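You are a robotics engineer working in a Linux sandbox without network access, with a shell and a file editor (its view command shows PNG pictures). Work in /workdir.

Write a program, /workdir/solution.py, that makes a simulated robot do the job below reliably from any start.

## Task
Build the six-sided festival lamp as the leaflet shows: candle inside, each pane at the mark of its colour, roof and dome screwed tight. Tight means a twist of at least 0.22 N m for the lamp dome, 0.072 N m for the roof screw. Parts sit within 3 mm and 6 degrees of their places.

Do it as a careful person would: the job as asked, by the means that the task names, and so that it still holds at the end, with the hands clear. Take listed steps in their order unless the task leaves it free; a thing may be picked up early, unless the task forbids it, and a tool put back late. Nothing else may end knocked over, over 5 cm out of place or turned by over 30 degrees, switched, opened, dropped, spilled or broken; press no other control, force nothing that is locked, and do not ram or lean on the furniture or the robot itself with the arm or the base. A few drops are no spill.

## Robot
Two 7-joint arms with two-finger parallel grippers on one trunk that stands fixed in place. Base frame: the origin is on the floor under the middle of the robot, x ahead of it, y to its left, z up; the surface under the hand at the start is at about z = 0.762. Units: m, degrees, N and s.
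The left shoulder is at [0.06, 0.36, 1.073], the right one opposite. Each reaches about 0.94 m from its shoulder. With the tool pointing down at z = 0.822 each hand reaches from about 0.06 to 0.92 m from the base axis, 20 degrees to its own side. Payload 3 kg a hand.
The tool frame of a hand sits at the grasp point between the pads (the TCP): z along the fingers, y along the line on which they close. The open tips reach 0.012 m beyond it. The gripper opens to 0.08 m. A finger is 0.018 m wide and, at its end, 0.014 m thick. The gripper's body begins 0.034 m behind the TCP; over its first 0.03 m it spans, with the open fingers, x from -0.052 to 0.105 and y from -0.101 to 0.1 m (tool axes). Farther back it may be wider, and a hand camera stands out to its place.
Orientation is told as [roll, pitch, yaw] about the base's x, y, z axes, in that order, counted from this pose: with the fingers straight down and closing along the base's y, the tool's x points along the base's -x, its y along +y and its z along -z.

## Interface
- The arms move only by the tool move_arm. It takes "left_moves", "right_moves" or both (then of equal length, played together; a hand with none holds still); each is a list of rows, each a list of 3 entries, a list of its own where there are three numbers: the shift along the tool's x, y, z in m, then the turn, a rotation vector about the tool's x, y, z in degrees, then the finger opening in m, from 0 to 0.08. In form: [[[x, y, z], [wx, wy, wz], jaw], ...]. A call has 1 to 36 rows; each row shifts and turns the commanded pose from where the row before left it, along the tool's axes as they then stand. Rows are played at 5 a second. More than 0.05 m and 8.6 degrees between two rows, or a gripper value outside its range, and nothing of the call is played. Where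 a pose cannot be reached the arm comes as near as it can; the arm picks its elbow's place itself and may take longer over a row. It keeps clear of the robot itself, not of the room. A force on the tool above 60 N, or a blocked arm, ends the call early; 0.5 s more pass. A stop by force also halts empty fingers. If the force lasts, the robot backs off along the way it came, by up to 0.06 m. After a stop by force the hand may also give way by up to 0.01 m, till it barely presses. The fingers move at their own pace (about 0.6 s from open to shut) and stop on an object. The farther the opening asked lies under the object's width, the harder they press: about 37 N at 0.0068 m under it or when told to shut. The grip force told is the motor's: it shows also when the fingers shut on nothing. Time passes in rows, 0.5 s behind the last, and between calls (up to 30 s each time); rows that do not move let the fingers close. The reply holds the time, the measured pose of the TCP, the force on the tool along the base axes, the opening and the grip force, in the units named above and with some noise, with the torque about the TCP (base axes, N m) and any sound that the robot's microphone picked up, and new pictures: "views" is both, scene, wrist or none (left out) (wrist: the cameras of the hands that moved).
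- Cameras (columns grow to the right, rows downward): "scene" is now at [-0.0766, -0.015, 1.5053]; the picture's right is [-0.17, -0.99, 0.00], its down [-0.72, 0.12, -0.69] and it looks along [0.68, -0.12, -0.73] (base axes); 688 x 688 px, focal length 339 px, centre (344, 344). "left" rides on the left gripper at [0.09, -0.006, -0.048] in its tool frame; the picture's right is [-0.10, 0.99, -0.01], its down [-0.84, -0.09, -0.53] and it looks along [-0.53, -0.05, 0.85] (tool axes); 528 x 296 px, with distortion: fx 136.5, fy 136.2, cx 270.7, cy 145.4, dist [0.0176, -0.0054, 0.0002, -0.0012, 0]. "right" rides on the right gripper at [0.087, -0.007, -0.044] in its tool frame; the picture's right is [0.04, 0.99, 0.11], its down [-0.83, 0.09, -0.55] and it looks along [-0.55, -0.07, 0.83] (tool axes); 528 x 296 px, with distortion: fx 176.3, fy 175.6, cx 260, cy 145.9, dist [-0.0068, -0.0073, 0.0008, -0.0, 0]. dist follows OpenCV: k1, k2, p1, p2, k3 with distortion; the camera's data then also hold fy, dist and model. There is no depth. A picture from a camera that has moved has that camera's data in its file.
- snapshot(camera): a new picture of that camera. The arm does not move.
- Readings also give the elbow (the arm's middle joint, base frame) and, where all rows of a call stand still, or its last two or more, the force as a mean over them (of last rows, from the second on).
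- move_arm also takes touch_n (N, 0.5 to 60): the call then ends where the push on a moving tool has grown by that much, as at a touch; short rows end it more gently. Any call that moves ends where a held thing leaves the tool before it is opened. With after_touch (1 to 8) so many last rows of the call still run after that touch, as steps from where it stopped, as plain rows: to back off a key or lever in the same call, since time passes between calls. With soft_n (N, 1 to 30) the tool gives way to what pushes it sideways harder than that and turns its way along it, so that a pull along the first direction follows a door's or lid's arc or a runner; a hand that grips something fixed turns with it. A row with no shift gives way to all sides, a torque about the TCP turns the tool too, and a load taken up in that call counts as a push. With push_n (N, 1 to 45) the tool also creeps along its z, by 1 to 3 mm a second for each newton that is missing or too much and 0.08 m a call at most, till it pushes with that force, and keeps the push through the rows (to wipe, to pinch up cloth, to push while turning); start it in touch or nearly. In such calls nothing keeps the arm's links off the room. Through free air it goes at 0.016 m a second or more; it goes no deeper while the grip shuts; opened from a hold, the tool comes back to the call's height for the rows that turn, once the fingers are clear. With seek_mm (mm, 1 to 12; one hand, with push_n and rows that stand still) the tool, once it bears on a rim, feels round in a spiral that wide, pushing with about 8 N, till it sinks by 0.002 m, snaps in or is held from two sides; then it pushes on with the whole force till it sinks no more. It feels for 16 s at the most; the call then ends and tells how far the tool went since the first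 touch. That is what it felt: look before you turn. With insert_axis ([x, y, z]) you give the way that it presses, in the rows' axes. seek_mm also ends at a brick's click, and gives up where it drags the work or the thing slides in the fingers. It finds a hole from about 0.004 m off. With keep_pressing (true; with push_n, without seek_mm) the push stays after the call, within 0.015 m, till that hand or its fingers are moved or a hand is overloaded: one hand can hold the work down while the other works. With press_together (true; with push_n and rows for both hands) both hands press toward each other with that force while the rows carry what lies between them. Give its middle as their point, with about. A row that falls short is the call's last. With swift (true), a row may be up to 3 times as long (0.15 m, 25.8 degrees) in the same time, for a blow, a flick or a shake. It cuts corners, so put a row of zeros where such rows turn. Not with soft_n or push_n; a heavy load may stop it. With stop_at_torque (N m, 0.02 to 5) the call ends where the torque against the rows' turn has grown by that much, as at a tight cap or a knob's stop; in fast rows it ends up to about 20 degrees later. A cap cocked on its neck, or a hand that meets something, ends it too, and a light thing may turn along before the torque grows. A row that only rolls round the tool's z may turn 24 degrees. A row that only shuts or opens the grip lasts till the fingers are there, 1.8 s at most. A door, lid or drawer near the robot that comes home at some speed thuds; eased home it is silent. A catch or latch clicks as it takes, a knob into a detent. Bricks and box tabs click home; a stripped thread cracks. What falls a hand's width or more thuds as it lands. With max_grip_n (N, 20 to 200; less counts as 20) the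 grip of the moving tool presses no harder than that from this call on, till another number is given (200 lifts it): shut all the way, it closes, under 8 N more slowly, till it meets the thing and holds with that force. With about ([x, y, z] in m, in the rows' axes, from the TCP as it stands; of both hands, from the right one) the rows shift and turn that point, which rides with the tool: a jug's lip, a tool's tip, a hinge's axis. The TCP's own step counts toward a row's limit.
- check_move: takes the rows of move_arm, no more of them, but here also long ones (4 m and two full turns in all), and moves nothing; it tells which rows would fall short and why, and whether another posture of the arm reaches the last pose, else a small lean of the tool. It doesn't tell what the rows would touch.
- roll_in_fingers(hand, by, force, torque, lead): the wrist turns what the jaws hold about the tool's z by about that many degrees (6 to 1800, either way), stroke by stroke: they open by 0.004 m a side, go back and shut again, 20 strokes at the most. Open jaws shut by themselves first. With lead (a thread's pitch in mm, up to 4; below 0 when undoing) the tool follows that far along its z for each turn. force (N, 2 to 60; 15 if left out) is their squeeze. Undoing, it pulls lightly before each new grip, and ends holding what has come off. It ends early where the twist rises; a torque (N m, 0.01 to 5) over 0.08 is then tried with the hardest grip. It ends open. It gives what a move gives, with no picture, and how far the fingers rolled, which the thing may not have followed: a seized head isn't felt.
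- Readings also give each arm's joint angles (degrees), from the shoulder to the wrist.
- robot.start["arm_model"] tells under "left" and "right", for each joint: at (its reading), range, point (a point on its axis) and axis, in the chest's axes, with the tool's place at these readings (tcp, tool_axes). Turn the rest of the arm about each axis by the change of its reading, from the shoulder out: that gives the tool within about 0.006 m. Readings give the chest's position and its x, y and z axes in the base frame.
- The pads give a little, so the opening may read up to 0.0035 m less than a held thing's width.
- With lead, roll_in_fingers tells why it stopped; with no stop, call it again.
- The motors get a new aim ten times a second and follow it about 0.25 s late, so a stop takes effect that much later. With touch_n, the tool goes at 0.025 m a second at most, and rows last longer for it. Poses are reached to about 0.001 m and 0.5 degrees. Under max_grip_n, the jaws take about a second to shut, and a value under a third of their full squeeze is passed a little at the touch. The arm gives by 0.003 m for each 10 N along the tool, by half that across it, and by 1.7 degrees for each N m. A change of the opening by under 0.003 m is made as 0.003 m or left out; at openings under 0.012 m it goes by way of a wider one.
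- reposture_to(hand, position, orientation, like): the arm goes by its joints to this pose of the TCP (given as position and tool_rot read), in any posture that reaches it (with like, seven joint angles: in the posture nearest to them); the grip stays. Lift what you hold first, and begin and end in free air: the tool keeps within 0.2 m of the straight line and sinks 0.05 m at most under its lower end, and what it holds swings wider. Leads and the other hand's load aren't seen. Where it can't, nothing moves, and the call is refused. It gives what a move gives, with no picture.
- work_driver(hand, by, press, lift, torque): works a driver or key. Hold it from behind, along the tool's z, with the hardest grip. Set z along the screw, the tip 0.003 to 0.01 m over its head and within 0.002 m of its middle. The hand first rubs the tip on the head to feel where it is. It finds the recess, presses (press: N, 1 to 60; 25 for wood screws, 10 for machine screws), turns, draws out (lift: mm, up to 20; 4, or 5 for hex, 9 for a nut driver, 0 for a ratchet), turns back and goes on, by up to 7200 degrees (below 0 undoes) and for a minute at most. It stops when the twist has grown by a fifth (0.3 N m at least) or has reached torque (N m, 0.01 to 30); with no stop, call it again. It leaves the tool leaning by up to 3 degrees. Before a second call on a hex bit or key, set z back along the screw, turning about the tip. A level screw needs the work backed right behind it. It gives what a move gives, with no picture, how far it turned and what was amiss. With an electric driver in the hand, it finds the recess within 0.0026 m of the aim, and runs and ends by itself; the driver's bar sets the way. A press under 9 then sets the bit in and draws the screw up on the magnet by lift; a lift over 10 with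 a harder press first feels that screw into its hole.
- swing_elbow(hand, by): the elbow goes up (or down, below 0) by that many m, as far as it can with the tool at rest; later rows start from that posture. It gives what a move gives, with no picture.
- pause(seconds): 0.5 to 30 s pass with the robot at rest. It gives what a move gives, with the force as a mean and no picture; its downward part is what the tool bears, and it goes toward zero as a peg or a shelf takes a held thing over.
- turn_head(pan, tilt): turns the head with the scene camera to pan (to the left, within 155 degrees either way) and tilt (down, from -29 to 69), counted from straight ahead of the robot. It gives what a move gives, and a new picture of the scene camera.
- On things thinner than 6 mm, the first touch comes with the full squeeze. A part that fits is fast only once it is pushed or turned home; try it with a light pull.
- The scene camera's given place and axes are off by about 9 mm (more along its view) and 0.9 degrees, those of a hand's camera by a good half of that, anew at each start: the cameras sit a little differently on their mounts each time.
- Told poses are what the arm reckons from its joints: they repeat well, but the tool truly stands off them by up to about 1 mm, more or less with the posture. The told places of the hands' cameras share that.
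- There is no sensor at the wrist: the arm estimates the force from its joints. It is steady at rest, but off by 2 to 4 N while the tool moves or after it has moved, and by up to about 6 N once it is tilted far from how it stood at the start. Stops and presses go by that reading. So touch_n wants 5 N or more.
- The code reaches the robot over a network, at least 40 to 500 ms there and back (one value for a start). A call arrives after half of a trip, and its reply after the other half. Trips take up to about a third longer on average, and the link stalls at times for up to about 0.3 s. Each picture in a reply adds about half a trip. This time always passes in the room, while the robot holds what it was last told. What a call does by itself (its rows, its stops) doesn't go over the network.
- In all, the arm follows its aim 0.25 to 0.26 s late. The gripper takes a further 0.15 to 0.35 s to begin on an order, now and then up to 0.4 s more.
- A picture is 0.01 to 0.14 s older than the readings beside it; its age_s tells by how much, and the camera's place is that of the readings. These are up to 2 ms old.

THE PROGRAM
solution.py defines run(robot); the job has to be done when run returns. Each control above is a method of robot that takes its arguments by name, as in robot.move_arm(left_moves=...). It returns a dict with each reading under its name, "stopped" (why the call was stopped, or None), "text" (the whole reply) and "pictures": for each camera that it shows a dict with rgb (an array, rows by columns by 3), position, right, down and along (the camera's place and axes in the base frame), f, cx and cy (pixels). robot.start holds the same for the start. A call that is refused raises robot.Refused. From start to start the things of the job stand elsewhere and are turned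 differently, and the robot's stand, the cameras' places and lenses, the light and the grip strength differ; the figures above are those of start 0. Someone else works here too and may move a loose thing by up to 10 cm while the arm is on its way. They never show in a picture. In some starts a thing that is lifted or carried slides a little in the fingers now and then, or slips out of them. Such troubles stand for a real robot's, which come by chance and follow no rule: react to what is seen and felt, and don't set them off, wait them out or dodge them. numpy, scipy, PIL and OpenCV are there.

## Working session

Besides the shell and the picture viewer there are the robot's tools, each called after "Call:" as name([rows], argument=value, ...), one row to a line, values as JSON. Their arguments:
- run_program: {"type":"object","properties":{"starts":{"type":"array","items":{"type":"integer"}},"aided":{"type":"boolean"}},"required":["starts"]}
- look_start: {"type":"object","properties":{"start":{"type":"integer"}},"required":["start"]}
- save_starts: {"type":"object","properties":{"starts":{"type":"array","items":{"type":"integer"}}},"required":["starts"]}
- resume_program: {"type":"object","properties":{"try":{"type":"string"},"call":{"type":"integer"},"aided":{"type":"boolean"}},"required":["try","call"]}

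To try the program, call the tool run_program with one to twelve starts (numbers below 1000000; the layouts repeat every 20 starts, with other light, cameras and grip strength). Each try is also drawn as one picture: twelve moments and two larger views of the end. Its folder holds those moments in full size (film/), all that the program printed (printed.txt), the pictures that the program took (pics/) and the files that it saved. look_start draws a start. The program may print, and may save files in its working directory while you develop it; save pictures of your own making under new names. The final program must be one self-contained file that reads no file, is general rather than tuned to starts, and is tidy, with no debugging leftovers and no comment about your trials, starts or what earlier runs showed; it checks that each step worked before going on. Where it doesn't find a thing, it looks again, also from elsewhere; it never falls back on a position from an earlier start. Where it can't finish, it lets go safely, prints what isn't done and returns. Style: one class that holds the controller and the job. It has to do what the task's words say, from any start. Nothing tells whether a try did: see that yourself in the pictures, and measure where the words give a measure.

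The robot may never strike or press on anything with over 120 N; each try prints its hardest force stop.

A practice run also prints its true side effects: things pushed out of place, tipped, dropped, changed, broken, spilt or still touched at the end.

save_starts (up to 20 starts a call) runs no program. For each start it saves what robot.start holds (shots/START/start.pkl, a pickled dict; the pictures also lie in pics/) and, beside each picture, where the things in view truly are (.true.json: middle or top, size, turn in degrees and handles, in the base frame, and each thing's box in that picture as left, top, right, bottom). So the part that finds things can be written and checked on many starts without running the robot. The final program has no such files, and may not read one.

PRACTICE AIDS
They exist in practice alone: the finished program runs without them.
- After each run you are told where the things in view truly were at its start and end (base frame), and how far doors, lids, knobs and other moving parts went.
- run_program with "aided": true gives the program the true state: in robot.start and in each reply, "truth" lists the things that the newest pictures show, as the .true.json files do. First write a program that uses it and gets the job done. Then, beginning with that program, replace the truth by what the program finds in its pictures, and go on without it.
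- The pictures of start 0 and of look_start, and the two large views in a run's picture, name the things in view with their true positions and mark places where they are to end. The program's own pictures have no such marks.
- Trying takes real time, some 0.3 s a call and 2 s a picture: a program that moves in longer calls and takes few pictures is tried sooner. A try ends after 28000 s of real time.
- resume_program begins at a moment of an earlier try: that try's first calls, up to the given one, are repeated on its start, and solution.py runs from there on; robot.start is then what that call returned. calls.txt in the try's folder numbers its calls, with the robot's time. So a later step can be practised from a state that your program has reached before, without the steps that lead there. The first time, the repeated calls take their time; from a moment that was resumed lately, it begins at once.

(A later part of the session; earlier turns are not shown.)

```bash
cd /workdir && wc -l src/*.py && ls runs | tail -20
```

```text
  116 src/10_head.py
   88 src/20_models.py
  194 src/30_see.py
  103 src/35_find.py
  147 src/50_move.py
  167 src/60_look.py
  143 src/70_handle.py
  224 src/80_job.py
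 1182 total
025_start6
025_start7
025_start9
026_start14
027_start1
027_start17
027_start6
027_start9
028_start0
028_start1
028_start11
028_start15
028_start2
028_start6
028_start7
028_start9
029_start2
029_start6
030_start15
031_start15
```

```bash
cd /workdir && cat src/10_head.py src/20_models.py src/30_see.py
```

```text
"""Builds the six-sided festival lamp. Lengths are in mm, angles in degrees, poses 4 x 4 matrices."""
from itertools import permutations, product
from operator import itemgetter
from types import SimpleNamespace

import cv2
import numpy as np
from numpy.linalg import inv, norm
from scipy.optimize import linear_sum_assignment
from scipy.spatial import ConvexHull, cKDTree
from scipy.spatial.transform import Rotation


# ---------------------------------------------------------------- geometry

def pose(x=0.0, y=0.0, z=0.0, yaw=0.0, pitch=0.0, roll=0.0):
    result = np.eye(4)
    result[:3, :3] = Rotation.from_euler("xyz", [roll, pitch, yaw], degrees=True).as_matrix()
    result[:3, 3] = x, y, z
    return result


def turn(vector, about=(0, 0, 0)):
    """The motion that turns by a rotation vector about a point."""
    result = np.eye(4)
    result[:3, :3] = Rotation.from_rotvec(vector, degrees=True).as_matrix()
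    result[:3, 3] = about - result[:3, :3] @ about
    return result


def rotvec(place):
    return Rotation.from_matrix(place[:3, :3]).as_rotvec(degrees=True)


def heading(place):
    """A pose's turn about the vertical, read from its y axis."""
    return np.degrees(np.arctan2(-place[0, 1], place[1, 1]))


def lean(place):
    """The angle between a pose's z axis and the vertical."""
    return np.degrees(np.arccos(np.clip(place[2, 2], -1, 1)))


def apart(first, second):
    """The level distance between two poses."""
    return norm((first - second)[:2, 3])


def carry(place, points):
    """Points as a pose, or each of a stack of poses, puts them."""
    points = np.asarray(points, place.dtype)
    shift = place[..., None, :3, 3] if points.ndim > 1 else place[..., :3, 3]
    return points @ np.swapaxes(place[..., :3, :3], -1, -2) + shift


def unit(vectors):
    return vectors / (norm(vectors, axis=-1, keepdims=True) + 1e-9)


def thinned(rows, count):
    return rows[np.linspace(0, len(rows) - 1, min(count, len(rows))).astype(int)]


def spread_out(origin, xs, ys, zs=(0,), yaws=(0,), rests=(np.eye(4),)):
    """Every resting pose, at every turn and every grid point in the origin's axes."""
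    turns = np.array([origin @ pose(yaw=yaw) @ rest for yaw in yaws for rest in rests], np.float32)
    shifts = np.stack(np.meshgrid(xs, ys, zs), -1).reshape(-1, 1, 3) @ origin[:3, :3].T
    poses = np.tile(turns, (len(shifts), 1, 1, 1))
    poses[..., :3, 3] += shifts
    return poses.reshape(-1, 4, 4)


def box(xs, ys, zs):
    return np.array(list(product(xs, ys, zs)), float)


def lathe(*profile, sides=32, start=0.0):
    """The corners of regular polygons about the z axis, one for each (radius, height)."""
    angles = np.radians(start + np.arange(sides) * 360 / sides)
    return np.array([(r * np.cos(a), r * np.sin(a), z) for r, z in profile for a in angles])


def patch(xs, ys, z):
    return box(xs, ys, [z])[[0, 2, 3, 1]]


def shape(solids, marks=(), plain=(), spacing=5.0, core=None):
    """A model of convex solids and flat marks, with points along their edges. Plain solids only hide."""
    edges = []
    for corners in solids:
        hull = ConvexHull(corners)
        for face, side in product(range(len(hull.simplices)), range(3)):
            other = hull.neighbors[face, side]
            normals = hull.equations[[face, other], :3]
            if other > face and normals[0] @ normals[1] < 0.9999:
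                edges.append((*corners[np.delete(hull.simplices[face], side)], *normals))
    for corners in marks:
        normal = unit(np.cross(corners[1] - corners[0], corners[2] - corners[1]))
        edges += [(a, b, normal, normal) for a, b in zip(corners, np.roll(corners, -1, 0))]
    samples = []
    for a, b, first, second in edges:
        count = max(1, int(norm(b - a) / spacing))
        samples += [(a + (b - a) * (k + 1) / (count + 1), unit(b - a), first, second) for k in range(count)]
    points, tangents, first, second = np.swapaxes(samples, 0, 1)
    bodies = [*solids, *plain]
    if core is None:
        core = thinned(solids[0] + 0.35 * (solids[0].mean(0) - solids[0]), 11)
    return SimpleNamespace(
        points=points, tangents=tangents, first=first, second=second, corners=np.vstack(bodies), core=core,
        top=np.vstack(bodies)[:, 2].max(),
        sharp=((first * second).sum(1) < 0.8) | (first == second).all(1),
        planes=[np.unique(ConvexHull(corners).equations.round(5), axis=0) for corners in bodies],
        balls=[(corners.mean(0), norm(corners - corners.mean(0), axis=1).max()) for corners in bodies])


def toppled(model, roll, pitch=0):
    """The pose of a model that has fallen over by an angle and lies with its middle over the origin."""
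    corners = carry(pose(pitch=pitch, roll=roll), model.corners)
    return pose(*-corners.mean(0)[:2], -corners[:, 2].min(), pitch=pitch, roll=roll)


# ---------------------------------------------------------------- the kit and the hand

DOWN = pose(pitch=180)
SIDE = {"left": 1, "right": -1}
# The left shoulder; the sixth joint's place beside and behind the TCP; the middle of the seventh joint's range.
SHOULDER, WRIST_ASIDE, WRIST_BEHIND, WRIST_MIDDLE = np.array([60, 360, 1073]), 88, 207, -45
EASY_STRETCH, FULL_STRETCH = 660, 708
PALM = box((-52, 105), (-101, 101), [-34])
POST_TOP, POST_CIRCLE, BASE_TOP, SLOT_RADIUS, ROOF_SEAT = 122.0, 66.0, 16.0, 57.16, 116.0
POSTS = [pose(yaw=angle) @ pose(POST_CIRCLE) for angle in range(30, 360, 60)]
SCREW_POSTS = [pose(y=POST_CIRCLE), pose(y=-POST_CIRCLE)]
SIDES = [pose(yaw=angle) for angle in range(0, 360, 60)]
# The leaflet's order of the sides: front, back, front right, back left, front left, back right.
PANE_ORDER = (3, 0, 4, 1, 2, 5)

FRAME = shape(
    [lathe((87, 0.3), (87, 15.6), sides=6, start=30)],
    marks=[carry(side, patch((63.4, 75), (-17.1, 17.1), 16.6)) for side in SIDES] + [lathe((22.2, 22.7))]
    + [carry(post, lathe((7.1, POST_TOP), sides=16)) for post in POSTS]
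    + [carry(post, lathe((2.4, POST_TOP), sides=16)) for post in SCREW_POSTS],
    plain=[carry(post, lathe((7, BASE_TOP), (7, POST_TOP), sides=12)) for post in POSTS]
    + [carry(side, box((53.5, 61), (21 * way, 33 * way), (BASE_TOP, POST_TOP))) for side in SIDES for way in (1, -1)],
    core=np.vstack([carry(post, box([0], [0], (50, 95))) for post in POSTS]))
PANE = shape([box((-25.1, 25.1), (-2, 2), (0.4, 103.9))], spacing=4, core=box((-19, 0, 19), [0], (24, 42, 70, 96)))
CANDLE = shape([lathe((18.7, 0), (19, 77.5))], plain=[lathe((3, 78), (4, 86), (1, 96), sides=8)])
ROOF = shape([lathe((79.3, 0), (79.3, 10), sides=6, start=30), lathe((8, 10), (8, 27), sides=16),
              lathe((3.7, 27), (3.7, 37), sides=12)],
             marks=[carry(post, lathe((3, 10), sides=16)) for post in SCREW_POSTS])
DOME = shape([lathe((40.7, 0), (43.7, 8), (43.6, 16), (39.5, 24), (30.4, 32), (10, 44), sides=12),
              lathe((12.8, 49.5), (12.8, 61.4), (1, 70.6), sides=16)])
SCREW = shape([lathe((4.4, 9), (4.4, 11.7), (3.4, 13.1), sides=16), lathe((2.55, 0.9), (2.55, 9), sides=12)],
              spacing=1.5)
ROUNDING = lathe((1, -3.9), (2.8, -2.8), (3.9, -1), (3.9, 1), (2.8, 2.8), (1, 3.9), sides=12, start=15)
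DRIVER = shape(
    [(box((-16.5, 16.5), (-16.5, 16.5), (116.2, 215.4))[:, None] + ROUNDING).reshape(-1, 3),
     lathe((3.3, 12), (3.3, 86), sides=12)],
    marks=[carry(pose(yaw=yaw, roll=90), patch((-12.8, 12.8), (126, 190), 21.4)) for yaw in (0, 180)]
    + [carry(pose(yaw=yaw), patch((1.3, 5.2), (-1.3, 1.3), 220.3)) for yaw in range(0, 360, 90)],
    plain=[lathe((7, 86), (13.5, 98), (13.5, 114), sides=12), box((-32, 32), (-4, 4), (98, 107))])
HOLDER = shape([box((-14, 14), (-31.2, 31.2), (0, 17.8))])
STAND = shape([box((-7.5, 7.5), (8.4 * way, 29.5 * way), (0, 14.5)) for way in (1, -1)], spacing=3,
              core=box((-3, 3), (-23, -15, 15, 23), [10]))
BLOCK = shape([box((-35, 35), (-52.5, 52.5), (0, 70))], marks=[lathe((5.4, 70), sides=16)])
FINGER = shape([box((-9.5, 9.5), (2, 8.95), (-5.4, 8.95))], spacing=2,
               plain=[box((-11, 11), (0, 2.5), (-8, 10)), box((-9, 9), (9.1, 14), (-4, 9)),
                      np.r_[box((-9, 9), (9.1, 14), [-4]), box((-9, 9), (17, 26), (-22, -34))]])

# Bounds on hue, saturation and brightness (as a share of the picture's median).
TONES = {"red": ((-25, 0.33, 0.2), (16, 1, 9)), "yellow": ((32, 0.42, 0.3), (62, 1, 9)),
         "blue": ((195, 0.12, 0.2), (270, 1, 9)), "green": ((105, 0.33, 0.15), (160, 1, 9)),
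         "brass": ((32, 0.3, 0.5), (58, 0.68, 9)), "wood": ((20, 0.15, 0.3), (44, 0.56, 9)),
         "pale": ((-60, 0, 0.5), (300, 0.33, 9)), "steel": ((-60, 0, 0), (300, 0.2, 9)),
         "russet": ((0, 0.12, 0.1), (28, 0.6, 9)), "dark": ((-60, 0, 0), (300, 1, 0.7))}
CAMERA_SLACK = (5, 5, 5, 0.5, 0.5, 0.5)
BUILT_SLACK = (0.5, 0.5, 0.3, 0.02, 0.02, 0.3)
FALLEN_SLACK = (6, 6, 4, 8, 8, 10)

# In the axes of the frame on its board: the board, the height of the small stands on it, and the leaflet's easel.
BOARD_MIDDLE, BOARD_HALF, BOARD_THICKNESS, STAND_TOP = (-20, 0), (160, 400), 10, 18
LEAFLET = carry(pose(170, pitch=19), box([0], range(-320, 321, 20), range(0, 301, 20)))


def across(place, tilt=0):
    """The tool pose that pinches a lying part at a place on its axis, with the camera toward the place's -z."""
    return place @ pose(roll=-90) @ pose(yaw=-90) @ DOWN @ pose(pitch=tilt) @ pose(z=-8)


def thing(name, model, tone, **traits):
    """A part of the kit. Its pose is in the base frame, or in the tool's while a hand holds it."""
    usual = dict(
        pose=None, hand=None, spot=None, source=None, seat=None,
        # How it is looked for: grid step, turns and heights tried, turns that look nearly alike, slack of the fit,
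        # least score, viewing distance.
        grid=5, turns=[0], levels=[0], guises=[], slack=(8, 8, 0.7, 0.03, 0.03, 8), least=0.45, distance=340,
        # How it is taken: height of the TCP on it, turns and shifts of the tool, opening, width, grip force.
        height=0, grasps=range(0, 360, 15), shifts=[0], opening=0, width=0, force=200,
        # The angles by which it may have toppled, and the tool poses that take it then.
        falls=[], holds=[])
    return SimpleNamespace(name=name, shape=model, tone=tone, **{**usual, **traits})



class LampBuilder:
    def __init__(self, robot):
        self.robot = robot
        self.cameras = {}
        self.openings = dict.fromkeys(SIDE, 80)
        self.board = None
        self.marks = []
        self.empty = list(PANE_ORDER)
        self.misses = []
        round_slack = (8, 8, 0.7, 0.1, 0.1, 0.1)
        self.frame = thing("frame", FRAME, "dark", turns=range(-24, 25, 8), seat=pose(), least=0.48)
        self.candle = thing("candle", CANDLE, "pale", grid=4, slack=round_slack, height=76, opening=56, width=37,
                            falls=[(90, 0)], holds=[across(pose(z=height)) for height in (15, 28)])
        self.panes = [thing(tone + " pane", PANE, tone, grid=4, turns=range(0, 180, 10), slack=(6, 6, 1, 2.5, 2.5, 10),
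                            height=94, grasps=(0, 180), opening=22, width=4,
                            falls=[(90, 0), (78, 0), (60, 0), (40, 0), (20, 0), (86, 20), (86, -20)],
                            holds=[across(end @ pose(z=height), tilt) for end in (pose(), pose(z=PANE.top, pitch=180))
                                   for height in (32, 42, 22, 52, 12) for tilt in (0, 13, -13, 26, -26)])
                      for tone in 2 * ("red", "yellow", "blue")]
        self.roof = thing("roof", ROOF, "wood", grid=6, turns=range(0, 60, 6), guises=(60, 120),
                          height=24.5, opening=40, width=15.6)
        self.screws = [thing("screw", SCREW, "steel", grid=1.5, levels=(0, 9), slack=round_slack, distance=150,
                             height=19, shifts=(0, 4, -4, 7.5, -7.5), opening=18, width=7.7, force=25,
                             falls=[(76, 0)], holds=[across(pose(z=11, pitch=180), -14) @ pose(7.5, 0, 2)])
                       for _ in SCREW_POSTS]
        self.dome = thing("dome", DOME, "brass", turns=(0, 15), least=0.38, height=55, opening=45, width=25.8)
        self.driver = thing("screwdriver", DRIVER, "green", turns=range(0, 180, 15), levels=[6], guises=[90], least=0.4,
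                            slack=(8, 8, 1, 1.5, 1.5, 10), height=198, grasps=(90, 270), opening=70, width=42.2)
        self.block = thing("tool block", BLOCK, "wood", turns=range(0, 180, 10))
        self.holder = thing("screw holder", HOLDER, "russet", grid=4, turns=range(0, 180, 15))
        self.stands = [thing("pane stand", STAND, "russet", grid=3, least=0.5) for _ in self.panes]
        self.parts = [self.frame, self.driver, self.block, self.candle, self.roof, self.dome, self.holder,
                      *self.panes, *self.screws, *self.stands]
        self.note(robot.start)

    # ------------------------------------------------------------ pictures

    def note(self, reply):
        """Takes in a reply's readings and pictures."""
        self.reply = reply
        self.views = [self.view(name, picture) for name, picture in (reply.get("pictures") or {}).items()]
        return reply

    def tool(self, hand):
        roll, pitch, yaw = self.reply[hand + "_tool_rot"]
        return pose(*np.multiply(self.reply[hand + "_position"], 1000), yaw, pitch, roll) @ DOWN

    def view(self, name, picture):
        told = pose(*np.multiply(picture["position"], 1000))
        told[:3, :3] = Rotation.from_matrix(np.c_[picture["right"], picture["down"], picture["along"]]).as_matrix()
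        if name not in self.cameras:
            mount = inv(self.tool(name)) @ told if name in SIDE else np.eye(4)
            self.cameras[name] = SimpleNamespace(told=mount, mount=mount, error=np.zeros(6), white=np.ones(3))
        camera = self.cameras[name]
        image = cv2.GaussianBlur(np.asarray(picture["rgb"], np.float32), (0, 0), 0.6)
        slopes = [cv2.Scharr(image, -1, *order, scale=1 / 32) for order in ((1, 0), (0, 1))]
        return SimpleNamespace(
            name=name, camera=camera, tool=told @ inv(camera.told), image=image, slopes=slopes, maps={},
            grain=np.percentile(norm(slopes[0], axis=2), 40), jaw=1000 * self.reply.get(name + "_grip_width", 0),
            lens=np.r_[picture["f"], picture.get("fy", picture["f"]), picture["cx"] - 0.5, picture["cy"] - 0.5,
                       picture.get("dist", np.zeros(5))].tolist())

    @staticmethod
    def project(view, points):
        """The pixels of points, and which of them lie in the picture."""
        x, y, z = np.moveaxis(carry(inv(view.tool @ view.camera.mount).astype(points.dtype), points), -1, 0)
        x, y = x / np.maximum(z, 1), y / np.maximum(z, 1)
        fx, fy, cx, cy, k1, k2, p1, p2, k3 = view.lens
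        r2 = np.minimum(x * x + y * y, 5)
        gain = 1 + r2 * (k1 + r2 * (k2 + r2 * k3))
        u = fx * (x * gain + 2 * p1 * x * y + p2 * (r2 + 2 * x * x)) + cx
        v = fy * (y * gain + 2 * p2 * x * y + p1 * (r2 + 2 * y * y)) + cy
        rows, columns = view.image.shape[:2]
        return np.stack([u, v], -1), (z > 10) & (r2 < 3) & (u > 3) & (u < columns - 4) & (v > 3) & (v < rows - 4)

    @staticmethod
    def sample(image, pixels):
        grid = pixels.reshape(len(pixels), -1, 2).astype(np.float32)
        return cv2.remap(image, grid, None, cv2.INTER_CUBIC).reshape(*pixels.shape[:-1], -1)

    @staticmethod
    def fingers(jaw):
        return [thing("finger", FINGER, "dark", pose=pose(yaw=yaw) @ pose(y=jaw / 2), hand=True) for yaw in (0, 180)]

    @staticmethod
    def seen_at(part, view):
        return view.tool @ part.pose if part.hand else part.pose

    @staticmethod
    def hidden(model, eye, points):
        """Which points a model hides from an eye, all in the model's axes."""
        rays = points - eye
        ways, result = unit(rays), np.zeros(len(points), bool)
        for planes, (centre, radius) in zip(model.planes, model.balls):
            centre = centre - eye
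            near = np.flatnonzero(~result & (centre @ centre - (ways @ centre) ** 2 < radius ** 2))
            if len(near):
                rate = rays[near] @ planes[:, :3].T + 1e-9
                cross = -(planes[:, :3] @ eye + planes[:, 3] + 0.1) / rate
                result[near] = np.where(rate < 0, cross, 0).max(1) < np.where(rate > 0, cross, 1).min(1)
        return result

    def facing(self, model, eye):
        """The numbers of a model's edge points that show as edges from an eye in the model's axes."""
        first, second = (((eye - model.points) * normals).sum(1) > 0 for normals in (model.first, model.second))
        shown = np.flatnonzero((first ^ second) | (first & model.sharp))
        return shown[~self.hidden(model, eye, model.points[shown])]

    def in_sight(self, view, points, without=None):
        """Which points lie in the picture with no known thing before them."""
        clear = self.project(view, points)[1]
        eye = (view.tool @ view.camera.mount)[:3, 3]
        things = [part for part in self.parts
                  if part.pose is not None and part.hand in (None, view.name) and part is not without]
        for thing in things + self.fingers(view.jaw) * (view.name in SIDE):
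            back = inv(self.seen_at(thing, view))
            clear[clear] = ~self.hidden(thing.shape, carry(back, eye), carry(back, points[clear]))
        return clear

    def outline(self, view, part):
        """The points on a part's edges that a view shows, and the edges' directions."""
        model, place = part.shape, self.seen_at(part, view)
        shown = self.facing(model, (inv(place) @ view.tool @ view.camera.mount)[:3, 3])
        shown = shown[self.in_sight(view, carry(place, model.points[shown]), without=part)]
        return carry(place, model.points[shown]), model.tangents[shown] @ place[:3, :3].T

    def match(self, view, points, tangents, reach):
        """For each edge point: the normal in the picture, and how far along it the picture's edge lies."""
        pixels = self.project(view, points)[0]
        along = unit(self.project(view, points + 0.1 * tangents)[0] - pixels)
        normals = along[:, ::-1] * [1, -1]
        steps = np.arange(-np.ceil(reach) - 0.5, np.ceil(reach) + 0.6, 0.5)
        line = pixels[:, None] + steps[:, None] * normals[:, None]
        slopes = np.stack([self.sample(slope, line) for slope in view.slopes], -1)
        across = norm(np.einsum("nscd,nd->nsc", slopes, normals), axis=2)
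        aslant = norm(np.einsum("nscd,nd->nsc", slopes, along), axis=2)[:, 1:-1]
        before, here, after = across[:, :-2], across[:, 1:-1], across[:, 2:]
        peaks = (here > before) & (here >= after) & (here > 1.7 * aslant) & (here > 2.5 * view.grain)
        best = np.arange(len(points)), (peaks * np.sqrt(here) * np.exp(-(steps[1:-1] / reach) ** 2)).argmax(1)
        bend = np.minimum(before[best] - 2 * here[best] + after[best], -1e-6)
        offsets = steps[best[1] + 1] + 0.25 * (before[best] - after[best]) / bend
        return pixels, normals, np.where(peaks[best], offsets, 1e3), here[best] / view.grain

    def equations(self, view, part, pivot, reach):
        """How a part's edges move in a view with its pose and the camera's errors, and how far they should."""
        points, tangents = self.outline(view, part)
        if not len(points):
            return np.zeros((0, 12)), np.zeros(0), np.zeros(0)
        pixels, normals, offsets, contrast = self.match(view, points, tangents, reach)
        push = np.stack([((self.project(view, points + step)[0] - pixels) * normals).sum(1)
                         for step in 0.01 * np.eye(3)], 1) / 0.01
        in_tool, push_in_tool = carry(inv(view.tool), points), push @ view.tool[:3, :3]
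        if part.hand:
            points, push = in_tool, push_in_tool
        rates = np.c_[push, np.radians(np.cross(points - pivot, push)), -push_in_tool,
                      -np.radians(np.cross(in_tool - view.camera.mount[:3, 3], push_in_tool))]
        crowd = cKDTree(np.c_[pixels, 3 * abs(normals)])
        weights = contrast ** 2 / (contrast ** 2 + 25) / crowd.query_ball_point(crowd.data, 2.0, return_length=True)
        return rates, offsets, weights

    @staticmethod
    def remount(camera, error):
        camera.error = error
        camera.mount = pose(*error[:3]) @ turn(error[3:], camera.told[:3, 3]) @ camera.told

    def fit(self, part, views, slack, reach=3.0, camera=None):
        """Lays a part's edges on the pictures' edges, within the slack of its six freedoms.

        With a camera, that camera's mount is fitted too. Returns the share of edges found.
        """
        start = part.pose
        pivot = np.zeros(3) if part.hand else start[:3, 3]
        spread = np.r_[slack, CAMERA_SLACK if camera else np.full(6, 1e-6)]
        state = np.r_[np.zeros(6), camera.error if camera else np.zeros(6)]
        for reach in np.r_[np.geomspace(reach, 1.5, int(3 + reach)), 1.5, 1.5]:
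            found = [self.equations(view, part, pivot + state[:3], reach) for view in views]
            score = np.mean(np.r_[[0] * 3, abs(np.concatenate([offsets for _, offsets, _ in found])) < 0.9])
            if camera:
                for view in views:
                    for finger in self.fingers(view.jaw):
                        rates, offsets, weights = self.equations(view, finger, 0, 2 * reach)
                        found.append((rates * (np.arange(12) >= 6) / 2, offsets / 2, weights / 2))
            rates, offsets, weights = map(np.concatenate, zip(*found))
            step = np.zeros(12)
            for _ in range(4):
                trust = 4 * weights * (offsets < 100) / (1 + (3 * (offsets - rates @ step) / reach) ** 2) ** 1.5
                step = np.linalg.solve(rates.T * trust @ rates + np.diag(spread ** -2.0),
                                       rates.T * trust @ offsets - state / spread ** 2)
            state = state + step
            part.pose = pose(*state[:3]) @ turn(state[3:6], pivot) @ start
            if camera:
                self.remount(camera, state[6:])
        return score
```

```bash
cd /workdir && cat src/35_find.py src/50_move.py
```

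```text
    # ------------------------------------------------------------ finding things

    @staticmethod
    def tone_map(view, tone):
        """Which pixels of a view have a tone."""
        if tone not in view.maps:
            hsv = cv2.cvtColor(view.image / view.camera.white.astype(np.float32), cv2.COLOR_RGB2HSV)
            hsv[..., 0] = (hsv[..., 0] + 60) % 360 - 60
            hsv[..., 2] /= np.median(hsv[..., 2])
            view.maps[tone] = ((hsv >= TONES[tone][0]) & (hsv <= TONES[tone][1])).all(2)
        return view.maps[tone]

    @staticmethod
    def edge_map(view):
        """For each of eight directions, each pixel's distance from the nearest edge that runs that way."""
        if "edges" not in view.maps:
            channel = np.hypot(*view.slopes).argmax(2)[..., None]
            dx, dy = (np.take_along_axis(slope, channel, 2)[..., 0] * 50 / view.grain for slope in view.slopes)
            edges = cv2.Canny(dx.astype(np.int16), dy.astype(np.int16), 110, 190, L2gradient=True) > 0
            way = np.arctan2(dx, -dy) * 8 / np.pi
            view.maps["edges"] = np.array([
                cv2.distanceTransform(np.uint8(~edges | (abs((way - k + 4) % 8 - 4) > 1)), cv2.DIST_L2, 3)
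                for k in range(8)])
        return view.maps["edges"]

    def pixels_of(self, view, points):
        pixels, inside = self.project(view, points)
        columns, rows = np.moveaxis(np.where(inside[..., None], pixels + 0.5, 0).astype(np.int32), -1, 0)
        return pixels, rows, columns, inside

    def tone_score(self, part, views, poses):
        """For each pose: the share of the part's core that has its tone."""
        hits = count = 0
        for view in views:
            places = np.float32(view.tool @ poses if part.hand else poses)
            _, rows, columns, inside = self.pixels_of(view, carry(places, part.shape.core))
            if len(poses) == 1:
                inside = self.in_sight(view, carry(places[0], part.shape.core), without=part)[None]
            hits = hits + (self.tone_map(view, part.tone)[rows, columns] & inside).sum(1)
            count = count + inside.sum(1)
        return hits / (count + 2)

    def edge_score(self, part, views, poses, blur):
        """For each pose: how well the part's outline lies, within a blur in mm, on edges of its direction."""
        hits, count = np.zeros((2, len(poses)))
        for view in views:
            places = np.float32(view.tool @ poses if part.hand else poses)
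            eyes = np.einsum("nji,nj->ni", places[:, :3, :3], (view.tool @ view.camera.mount - places)[:, :3, 3])
            aspects = np.round(3 * unit(eyes - part.shape.core.mean(0))) @ [1, 7, 49]
            for aspect in np.unique(aspects):
                group = np.flatnonzero(aspects == aspect)
                shown = thinned(self.facing(part.shape, eyes[group].mean(0)), 48)
                points, tangents = part.shape.points[shown], part.shape.tangents[shown]
                for some in np.array_split(group, 1 + len(group) // 5000):
                    pixels, rows, columns, inside = self.pixels_of(view, carry(places[some], points))
                    along = self.project(view, carry(places[some], points + tangents))[0] - pixels
                    way = np.round(np.arctan2(along[..., 1], along[..., 0]) * (8 / np.pi)).astype(np.int32)
                    width = 1 + blur * view.lens[0] / norm(eyes[some], axis=1)[:, None]
                    close = [np.exp(-(self.edge_map(view)[(way + k) % 8, rows, columns] / width) ** 2) for k in (0, 4)]
                    hits[some] += ((close[0] - close[1] / 2) * inside).sum(1)
                    count[some] += inside.sum(1)
        return hits / (count + 15)

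    def vacant(self, part, poses):
        """Which poses of a part don't run into a known one of its kind."""
        taken = [carry(twin.pose, part.shape.core) for twin in self.parts
                 if twin.name == part.name and twin is not part and twin.pose is not None]
        gaps, _ = cKDTree(np.reshape(taken, (-1, 3))).query(carry(poses, part.shape.core))
        return gaps.min(-1) > 2.5 * part.grid

    def rate(self, part, views, place, slack):
        """Fits a part from a first guess, without keeping the result. Returns its score and pose."""
        known, part.pose = part.pose, place.astype(float)
        score = self.fit(part, views, slack)
        if not part.hand:
            score *= min(1, 0.4 + self.tone_score(part, views, part.pose[None])[0])
        place, part.pose = part.pose, known
        return score * self.vacant(part, place), place

    def search(self, part, views, poses, slack, tries=8):
        """Fits a part at the likeliest of many poses. Returns the best score and pose."""
        tones = np.concatenate([self.tone_score(part, views, some) for some in np.array_split(poses, 8)])
        keep = tones >= 0.55 * tones.max()
        poses, results = poses[keep], []
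        scores = self.edge_score(part, views, poses, 0.6 * part.grid) * (1 + tones[keep]) * self.vacant(part, poses)
        middles = carry(poses, part.shape.core.mean(0))
        for _ in range(tries):
            best = scores.argmax()
            scores[norm(middles - middles[best], axis=1) < 1.8 * part.grid] = -np.inf
            results.append(self.rate(part, views, poses[best], slack))
        _, place = max(results, key=itemgetter(0))
        if part.seat is None and not part.hand:
            results += [self.rate(part, views, place @ pose(yaw=yaw), slack) for yaw in (0, *part.guises)]
        return max(results, key=itemgetter(0))

    @staticmethod
    def accept(part, likely, *others):
        """Takes the better of one or two scores and poses, if it is good enough. The likely one has a head start."""
        good = [(score * favour, place) for (score, place), favour in zip((likely, *others), (1.15, 1))
                if score > part.least]
        if good:
            part.pose = max(good, key=itemgetter(0))[1]
        return bool(good)

    # ------------------------------------------------------------ moving

    def jaw(self, hand):
        return 1000 * self.reply[hand + "_grip_width"]

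    def held(self, hand):
        return [part for part in self.parts if part.hand == hand]

    def where(self, part):
        return self.tool(part.hand) @ part.pose if part.hand else part.pose

    def call(self, control, **arguments):
        """Works one of the robot's controls and makes sure that what was held still is."""
        self.note(getattr(self.robot, control)(**arguments))
        for part in self.parts:
            if part.hand and self.jaw(part.hand) < 1.5:
                part.spot, part.pose, part.hand = self.where(part), None, None
                raise RuntimeError(f"the {part.name} slipped out of the fingers")
        return self.reply["stopped"]

    def rest(self, hand, rows=1, **options):
        return self.call("move_arm", **{hand + "_moves": [[[0] * 3, [0] * 3, self.openings[hand] / 1000]] * rows},
                         **options)

    def grip(self, hand, opening, **options):
        self.openings[hand] = opening
        self.rest(hand, **options)

    def move(self, hand, *places, stride=45.0, **options):
        """Takes the tool through poses along straight lines. Returns whether a touch ended the move."""
        rows, here = [], self.tool(hand)
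        for place in places:
            shift, spin = (place - here)[:3, 3], rotvec(inv(here) @ place)
            count = int(max(norm(shift) / stride, norm(spin) / 8.4)) + 1
            rows += [[(shift @ (here @ turn(spin * k / count))[:3, :3] / count / 1000).tolist(),
                      (spin / count).tolist(), self.openings[hand] / 1000] for k in range(count)]
            here = place
        for first in range(0, len(rows), 36):
            stopped = self.call("move_arm", **{hand + "_moves": rows[first:first + 36]}, **options)
            if stopped and "touch_n" not in options:
                raise RuntimeError(f"the {hand} arm was stopped: {stopped}")
            if stopped:
                return True
        return False

    def lift(self, hand, height, **options):
        return self.move(hand, pose(z=height) @ self.tool(hand), **options)

    def settle(self, hand, place, point=(0, 0, 0)):
        """Goes to a pose, and corrects until a point that rides with the tool is where it should be."""
        self.move(hand, place, stride=15)
        for _ in range(3):
            miss = carry(place, point) - carry(self.tool(hand), point)
            if norm(miss * (1, 1, 0.3)) < 0.5:
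                return
            if norm(miss) > 8:
                raise RuntimeError(f"the {hand} hand falls short")
            self.move(hand, pose(*0.7 * miss) @ self.tool(hand))

    def room(self, hand, places, without=()):
        """For each tool pose: the free room about the hand and its load, as a multiple of what they need."""
        half = self.openings[hand] / 2
        spans = [((-10.5, -half - 15), (10.5, half + 15, 12), 4), ((-9.5, -half - 26), (9.5, half + 26, -8), 4),
                 (PALM[0, :2], PALM[-1], 12)]
        for part in self.held(hand):
            corners = carry(part.pose, part.shape.corners)
            spans.append((corners.min(0)[:2], corners.max(0), 6))
        things = [carry(part.pose, np.r_[part.shape.corners, part.shape.points]) for part in self.parts
                  if part.pose is not None and not part.hand and not any(part is other for other in without)]
        points = carry(inv(places), np.vstack([carry(self.board, LEAFLET), *things]))
        above = (carry(places, PALM)[..., 2].min(1) - self.board[2, 3] - STAND_TOP) / 12
        return np.min([above] + [np.maximum((low - points[..., :2]).max(2), (points - high).max(2)).min(1) / need
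                                 for low, high, need in spans], axis=0)

    def winding(self, hand, place):
        """How far the wrist would be turned from the middle of its range at a tool pose."""
        wrist = SIDE[hand] * (self.reply[hand + "_joint angles"][6] - WRIST_MIDDLE)
        return (wrist + heading(place) - heading(self.tool(hand)) + 180) % 360 - 180

    @staticmethod
    def stretch(hand, place):
        """How far the sixth joint is from the shoulder at a tool pose."""
        x, y, z = carry(inv(place), SHOULDER * (1, SIDE[hand], 1))
        return np.hypot(np.hypot(x, y) - WRIST_ASIDE, z + WRIST_BEHIND)

    def within_reach(self, hand, place):
        """A tool pose, drawn level toward the shoulder as far as the arm's length asks."""
        inward = unit((SHOULDER * (1, SIDE[hand], 1) - place[:3, 3])[:2])
        return pose(*1.1 * max(0, self.stretch(hand, place) - FULL_STRETCH) * inward) @ place

    def route(self, hand, place):
        """The way to a pose: up, across above all that stands in between, and down. A wide swing is made upright."""
        here = self.tool(hand)
        shift, swing = (place - here)[:2, 3], self.winding(hand, place) - self.winding(hand, here)
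        leans = np.array([rotvec(pose(yaw=-heading(end)) @ end @ DOWN) for end in (here, place)])
        height = max(here[2, 3], place[2, 3], self.board[2, 3] + (POST_TOP + 30) * (norm(shift) > 100))
        level = [pose(*here[:2, 3] + share * shift, height, heading(here) + share * swing)
                 @ turn(np.power((1 - share, share), 1 + (swing / 90) ** 2) @ leans) @ DOWN
                 for share in np.linspace(0, 1, 31)]
        for rise in range(0, 400, 10):
            way = np.array([self.within_reach(hand, pose(z=rise) @ step) for step in level])
            if self.room(hand, way).min() > 2:
                break
        return [*way[::5 if norm(leans) > 20 else 15], place]

    def travel(self, hand, place):
        """Goes to a pose by the route; where there is little room, it feels its way down."""
        way = self.route(hand, place)
        if self.room(hand, place[None])[0] > 1.5:
            self.move(hand, *way)
        else:
            self.move(hand, *way[:-1])
            if self.move(hand, place, stride=4, touch_n=7):
                self.move(hand, way[-2], stride=10)
                raise RuntimeError(f"something is in the {hand} hand's way")
        if norm(carry(self.tool(hand) - place, PALM), axis=1).max() > 25:
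            raise RuntimeError(f"the {hand} hand doesn't get there")

    def reachable(self, hand, place):
        way = [self.tool(hand), *self.route(hand, place)]
        rows = [[(step[:3, 3] / 1000).tolist(), rotvec(step).tolist(), self.openings[hand] / 1000]
                for step in inv(way[:-1]) @ way[1:]]
        return "fall short" not in self.robot.check_move(**{hand + "_moves": rows})["text"]

    def merits(self, hand, places, without=(), enough=1):
        """Rates tool poses by the room about them, by how easy they are on the arm, and by earlier misses."""
        strains = [(self.winding(hand, place) / 200) ** 4 + max(0, self.stretch(hand, place) - EASY_STRETCH) / 200
                   + lean(place @ DOWN) / 200 + sum(abs(carry(place - miss, PALM)).max() < 15 for miss in self.misses) / 2
                   for place in places]
        return np.minimum(self.room(hand, places, without), enough) - strains

    def choose(self, hand, places, without=(), bias=0.0):
        """Of tool poses that would all do, the number of the best one in reach."""
        for best in np.argsort(-self.merits(hand, places, without) - bias)[:16]:
            if self.reachable(hand, places[best]):
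                return best
        raise RuntimeError(f"the {hand} hand doesn't reach")

    def park(self, hand):
        """Takes a hand up and out to its side."""
        place = pose(430, 640 * SIDE[hand], self.board[2, 3] + 330, -20 * SIDE[hand]) @ DOWN
        if norm((place - self.tool(hand))[:3, 3]) > 50:
            self.travel(hand, place)

    def make_way(self, hand):
        self.park("left" if hand == "right" else "right")
```

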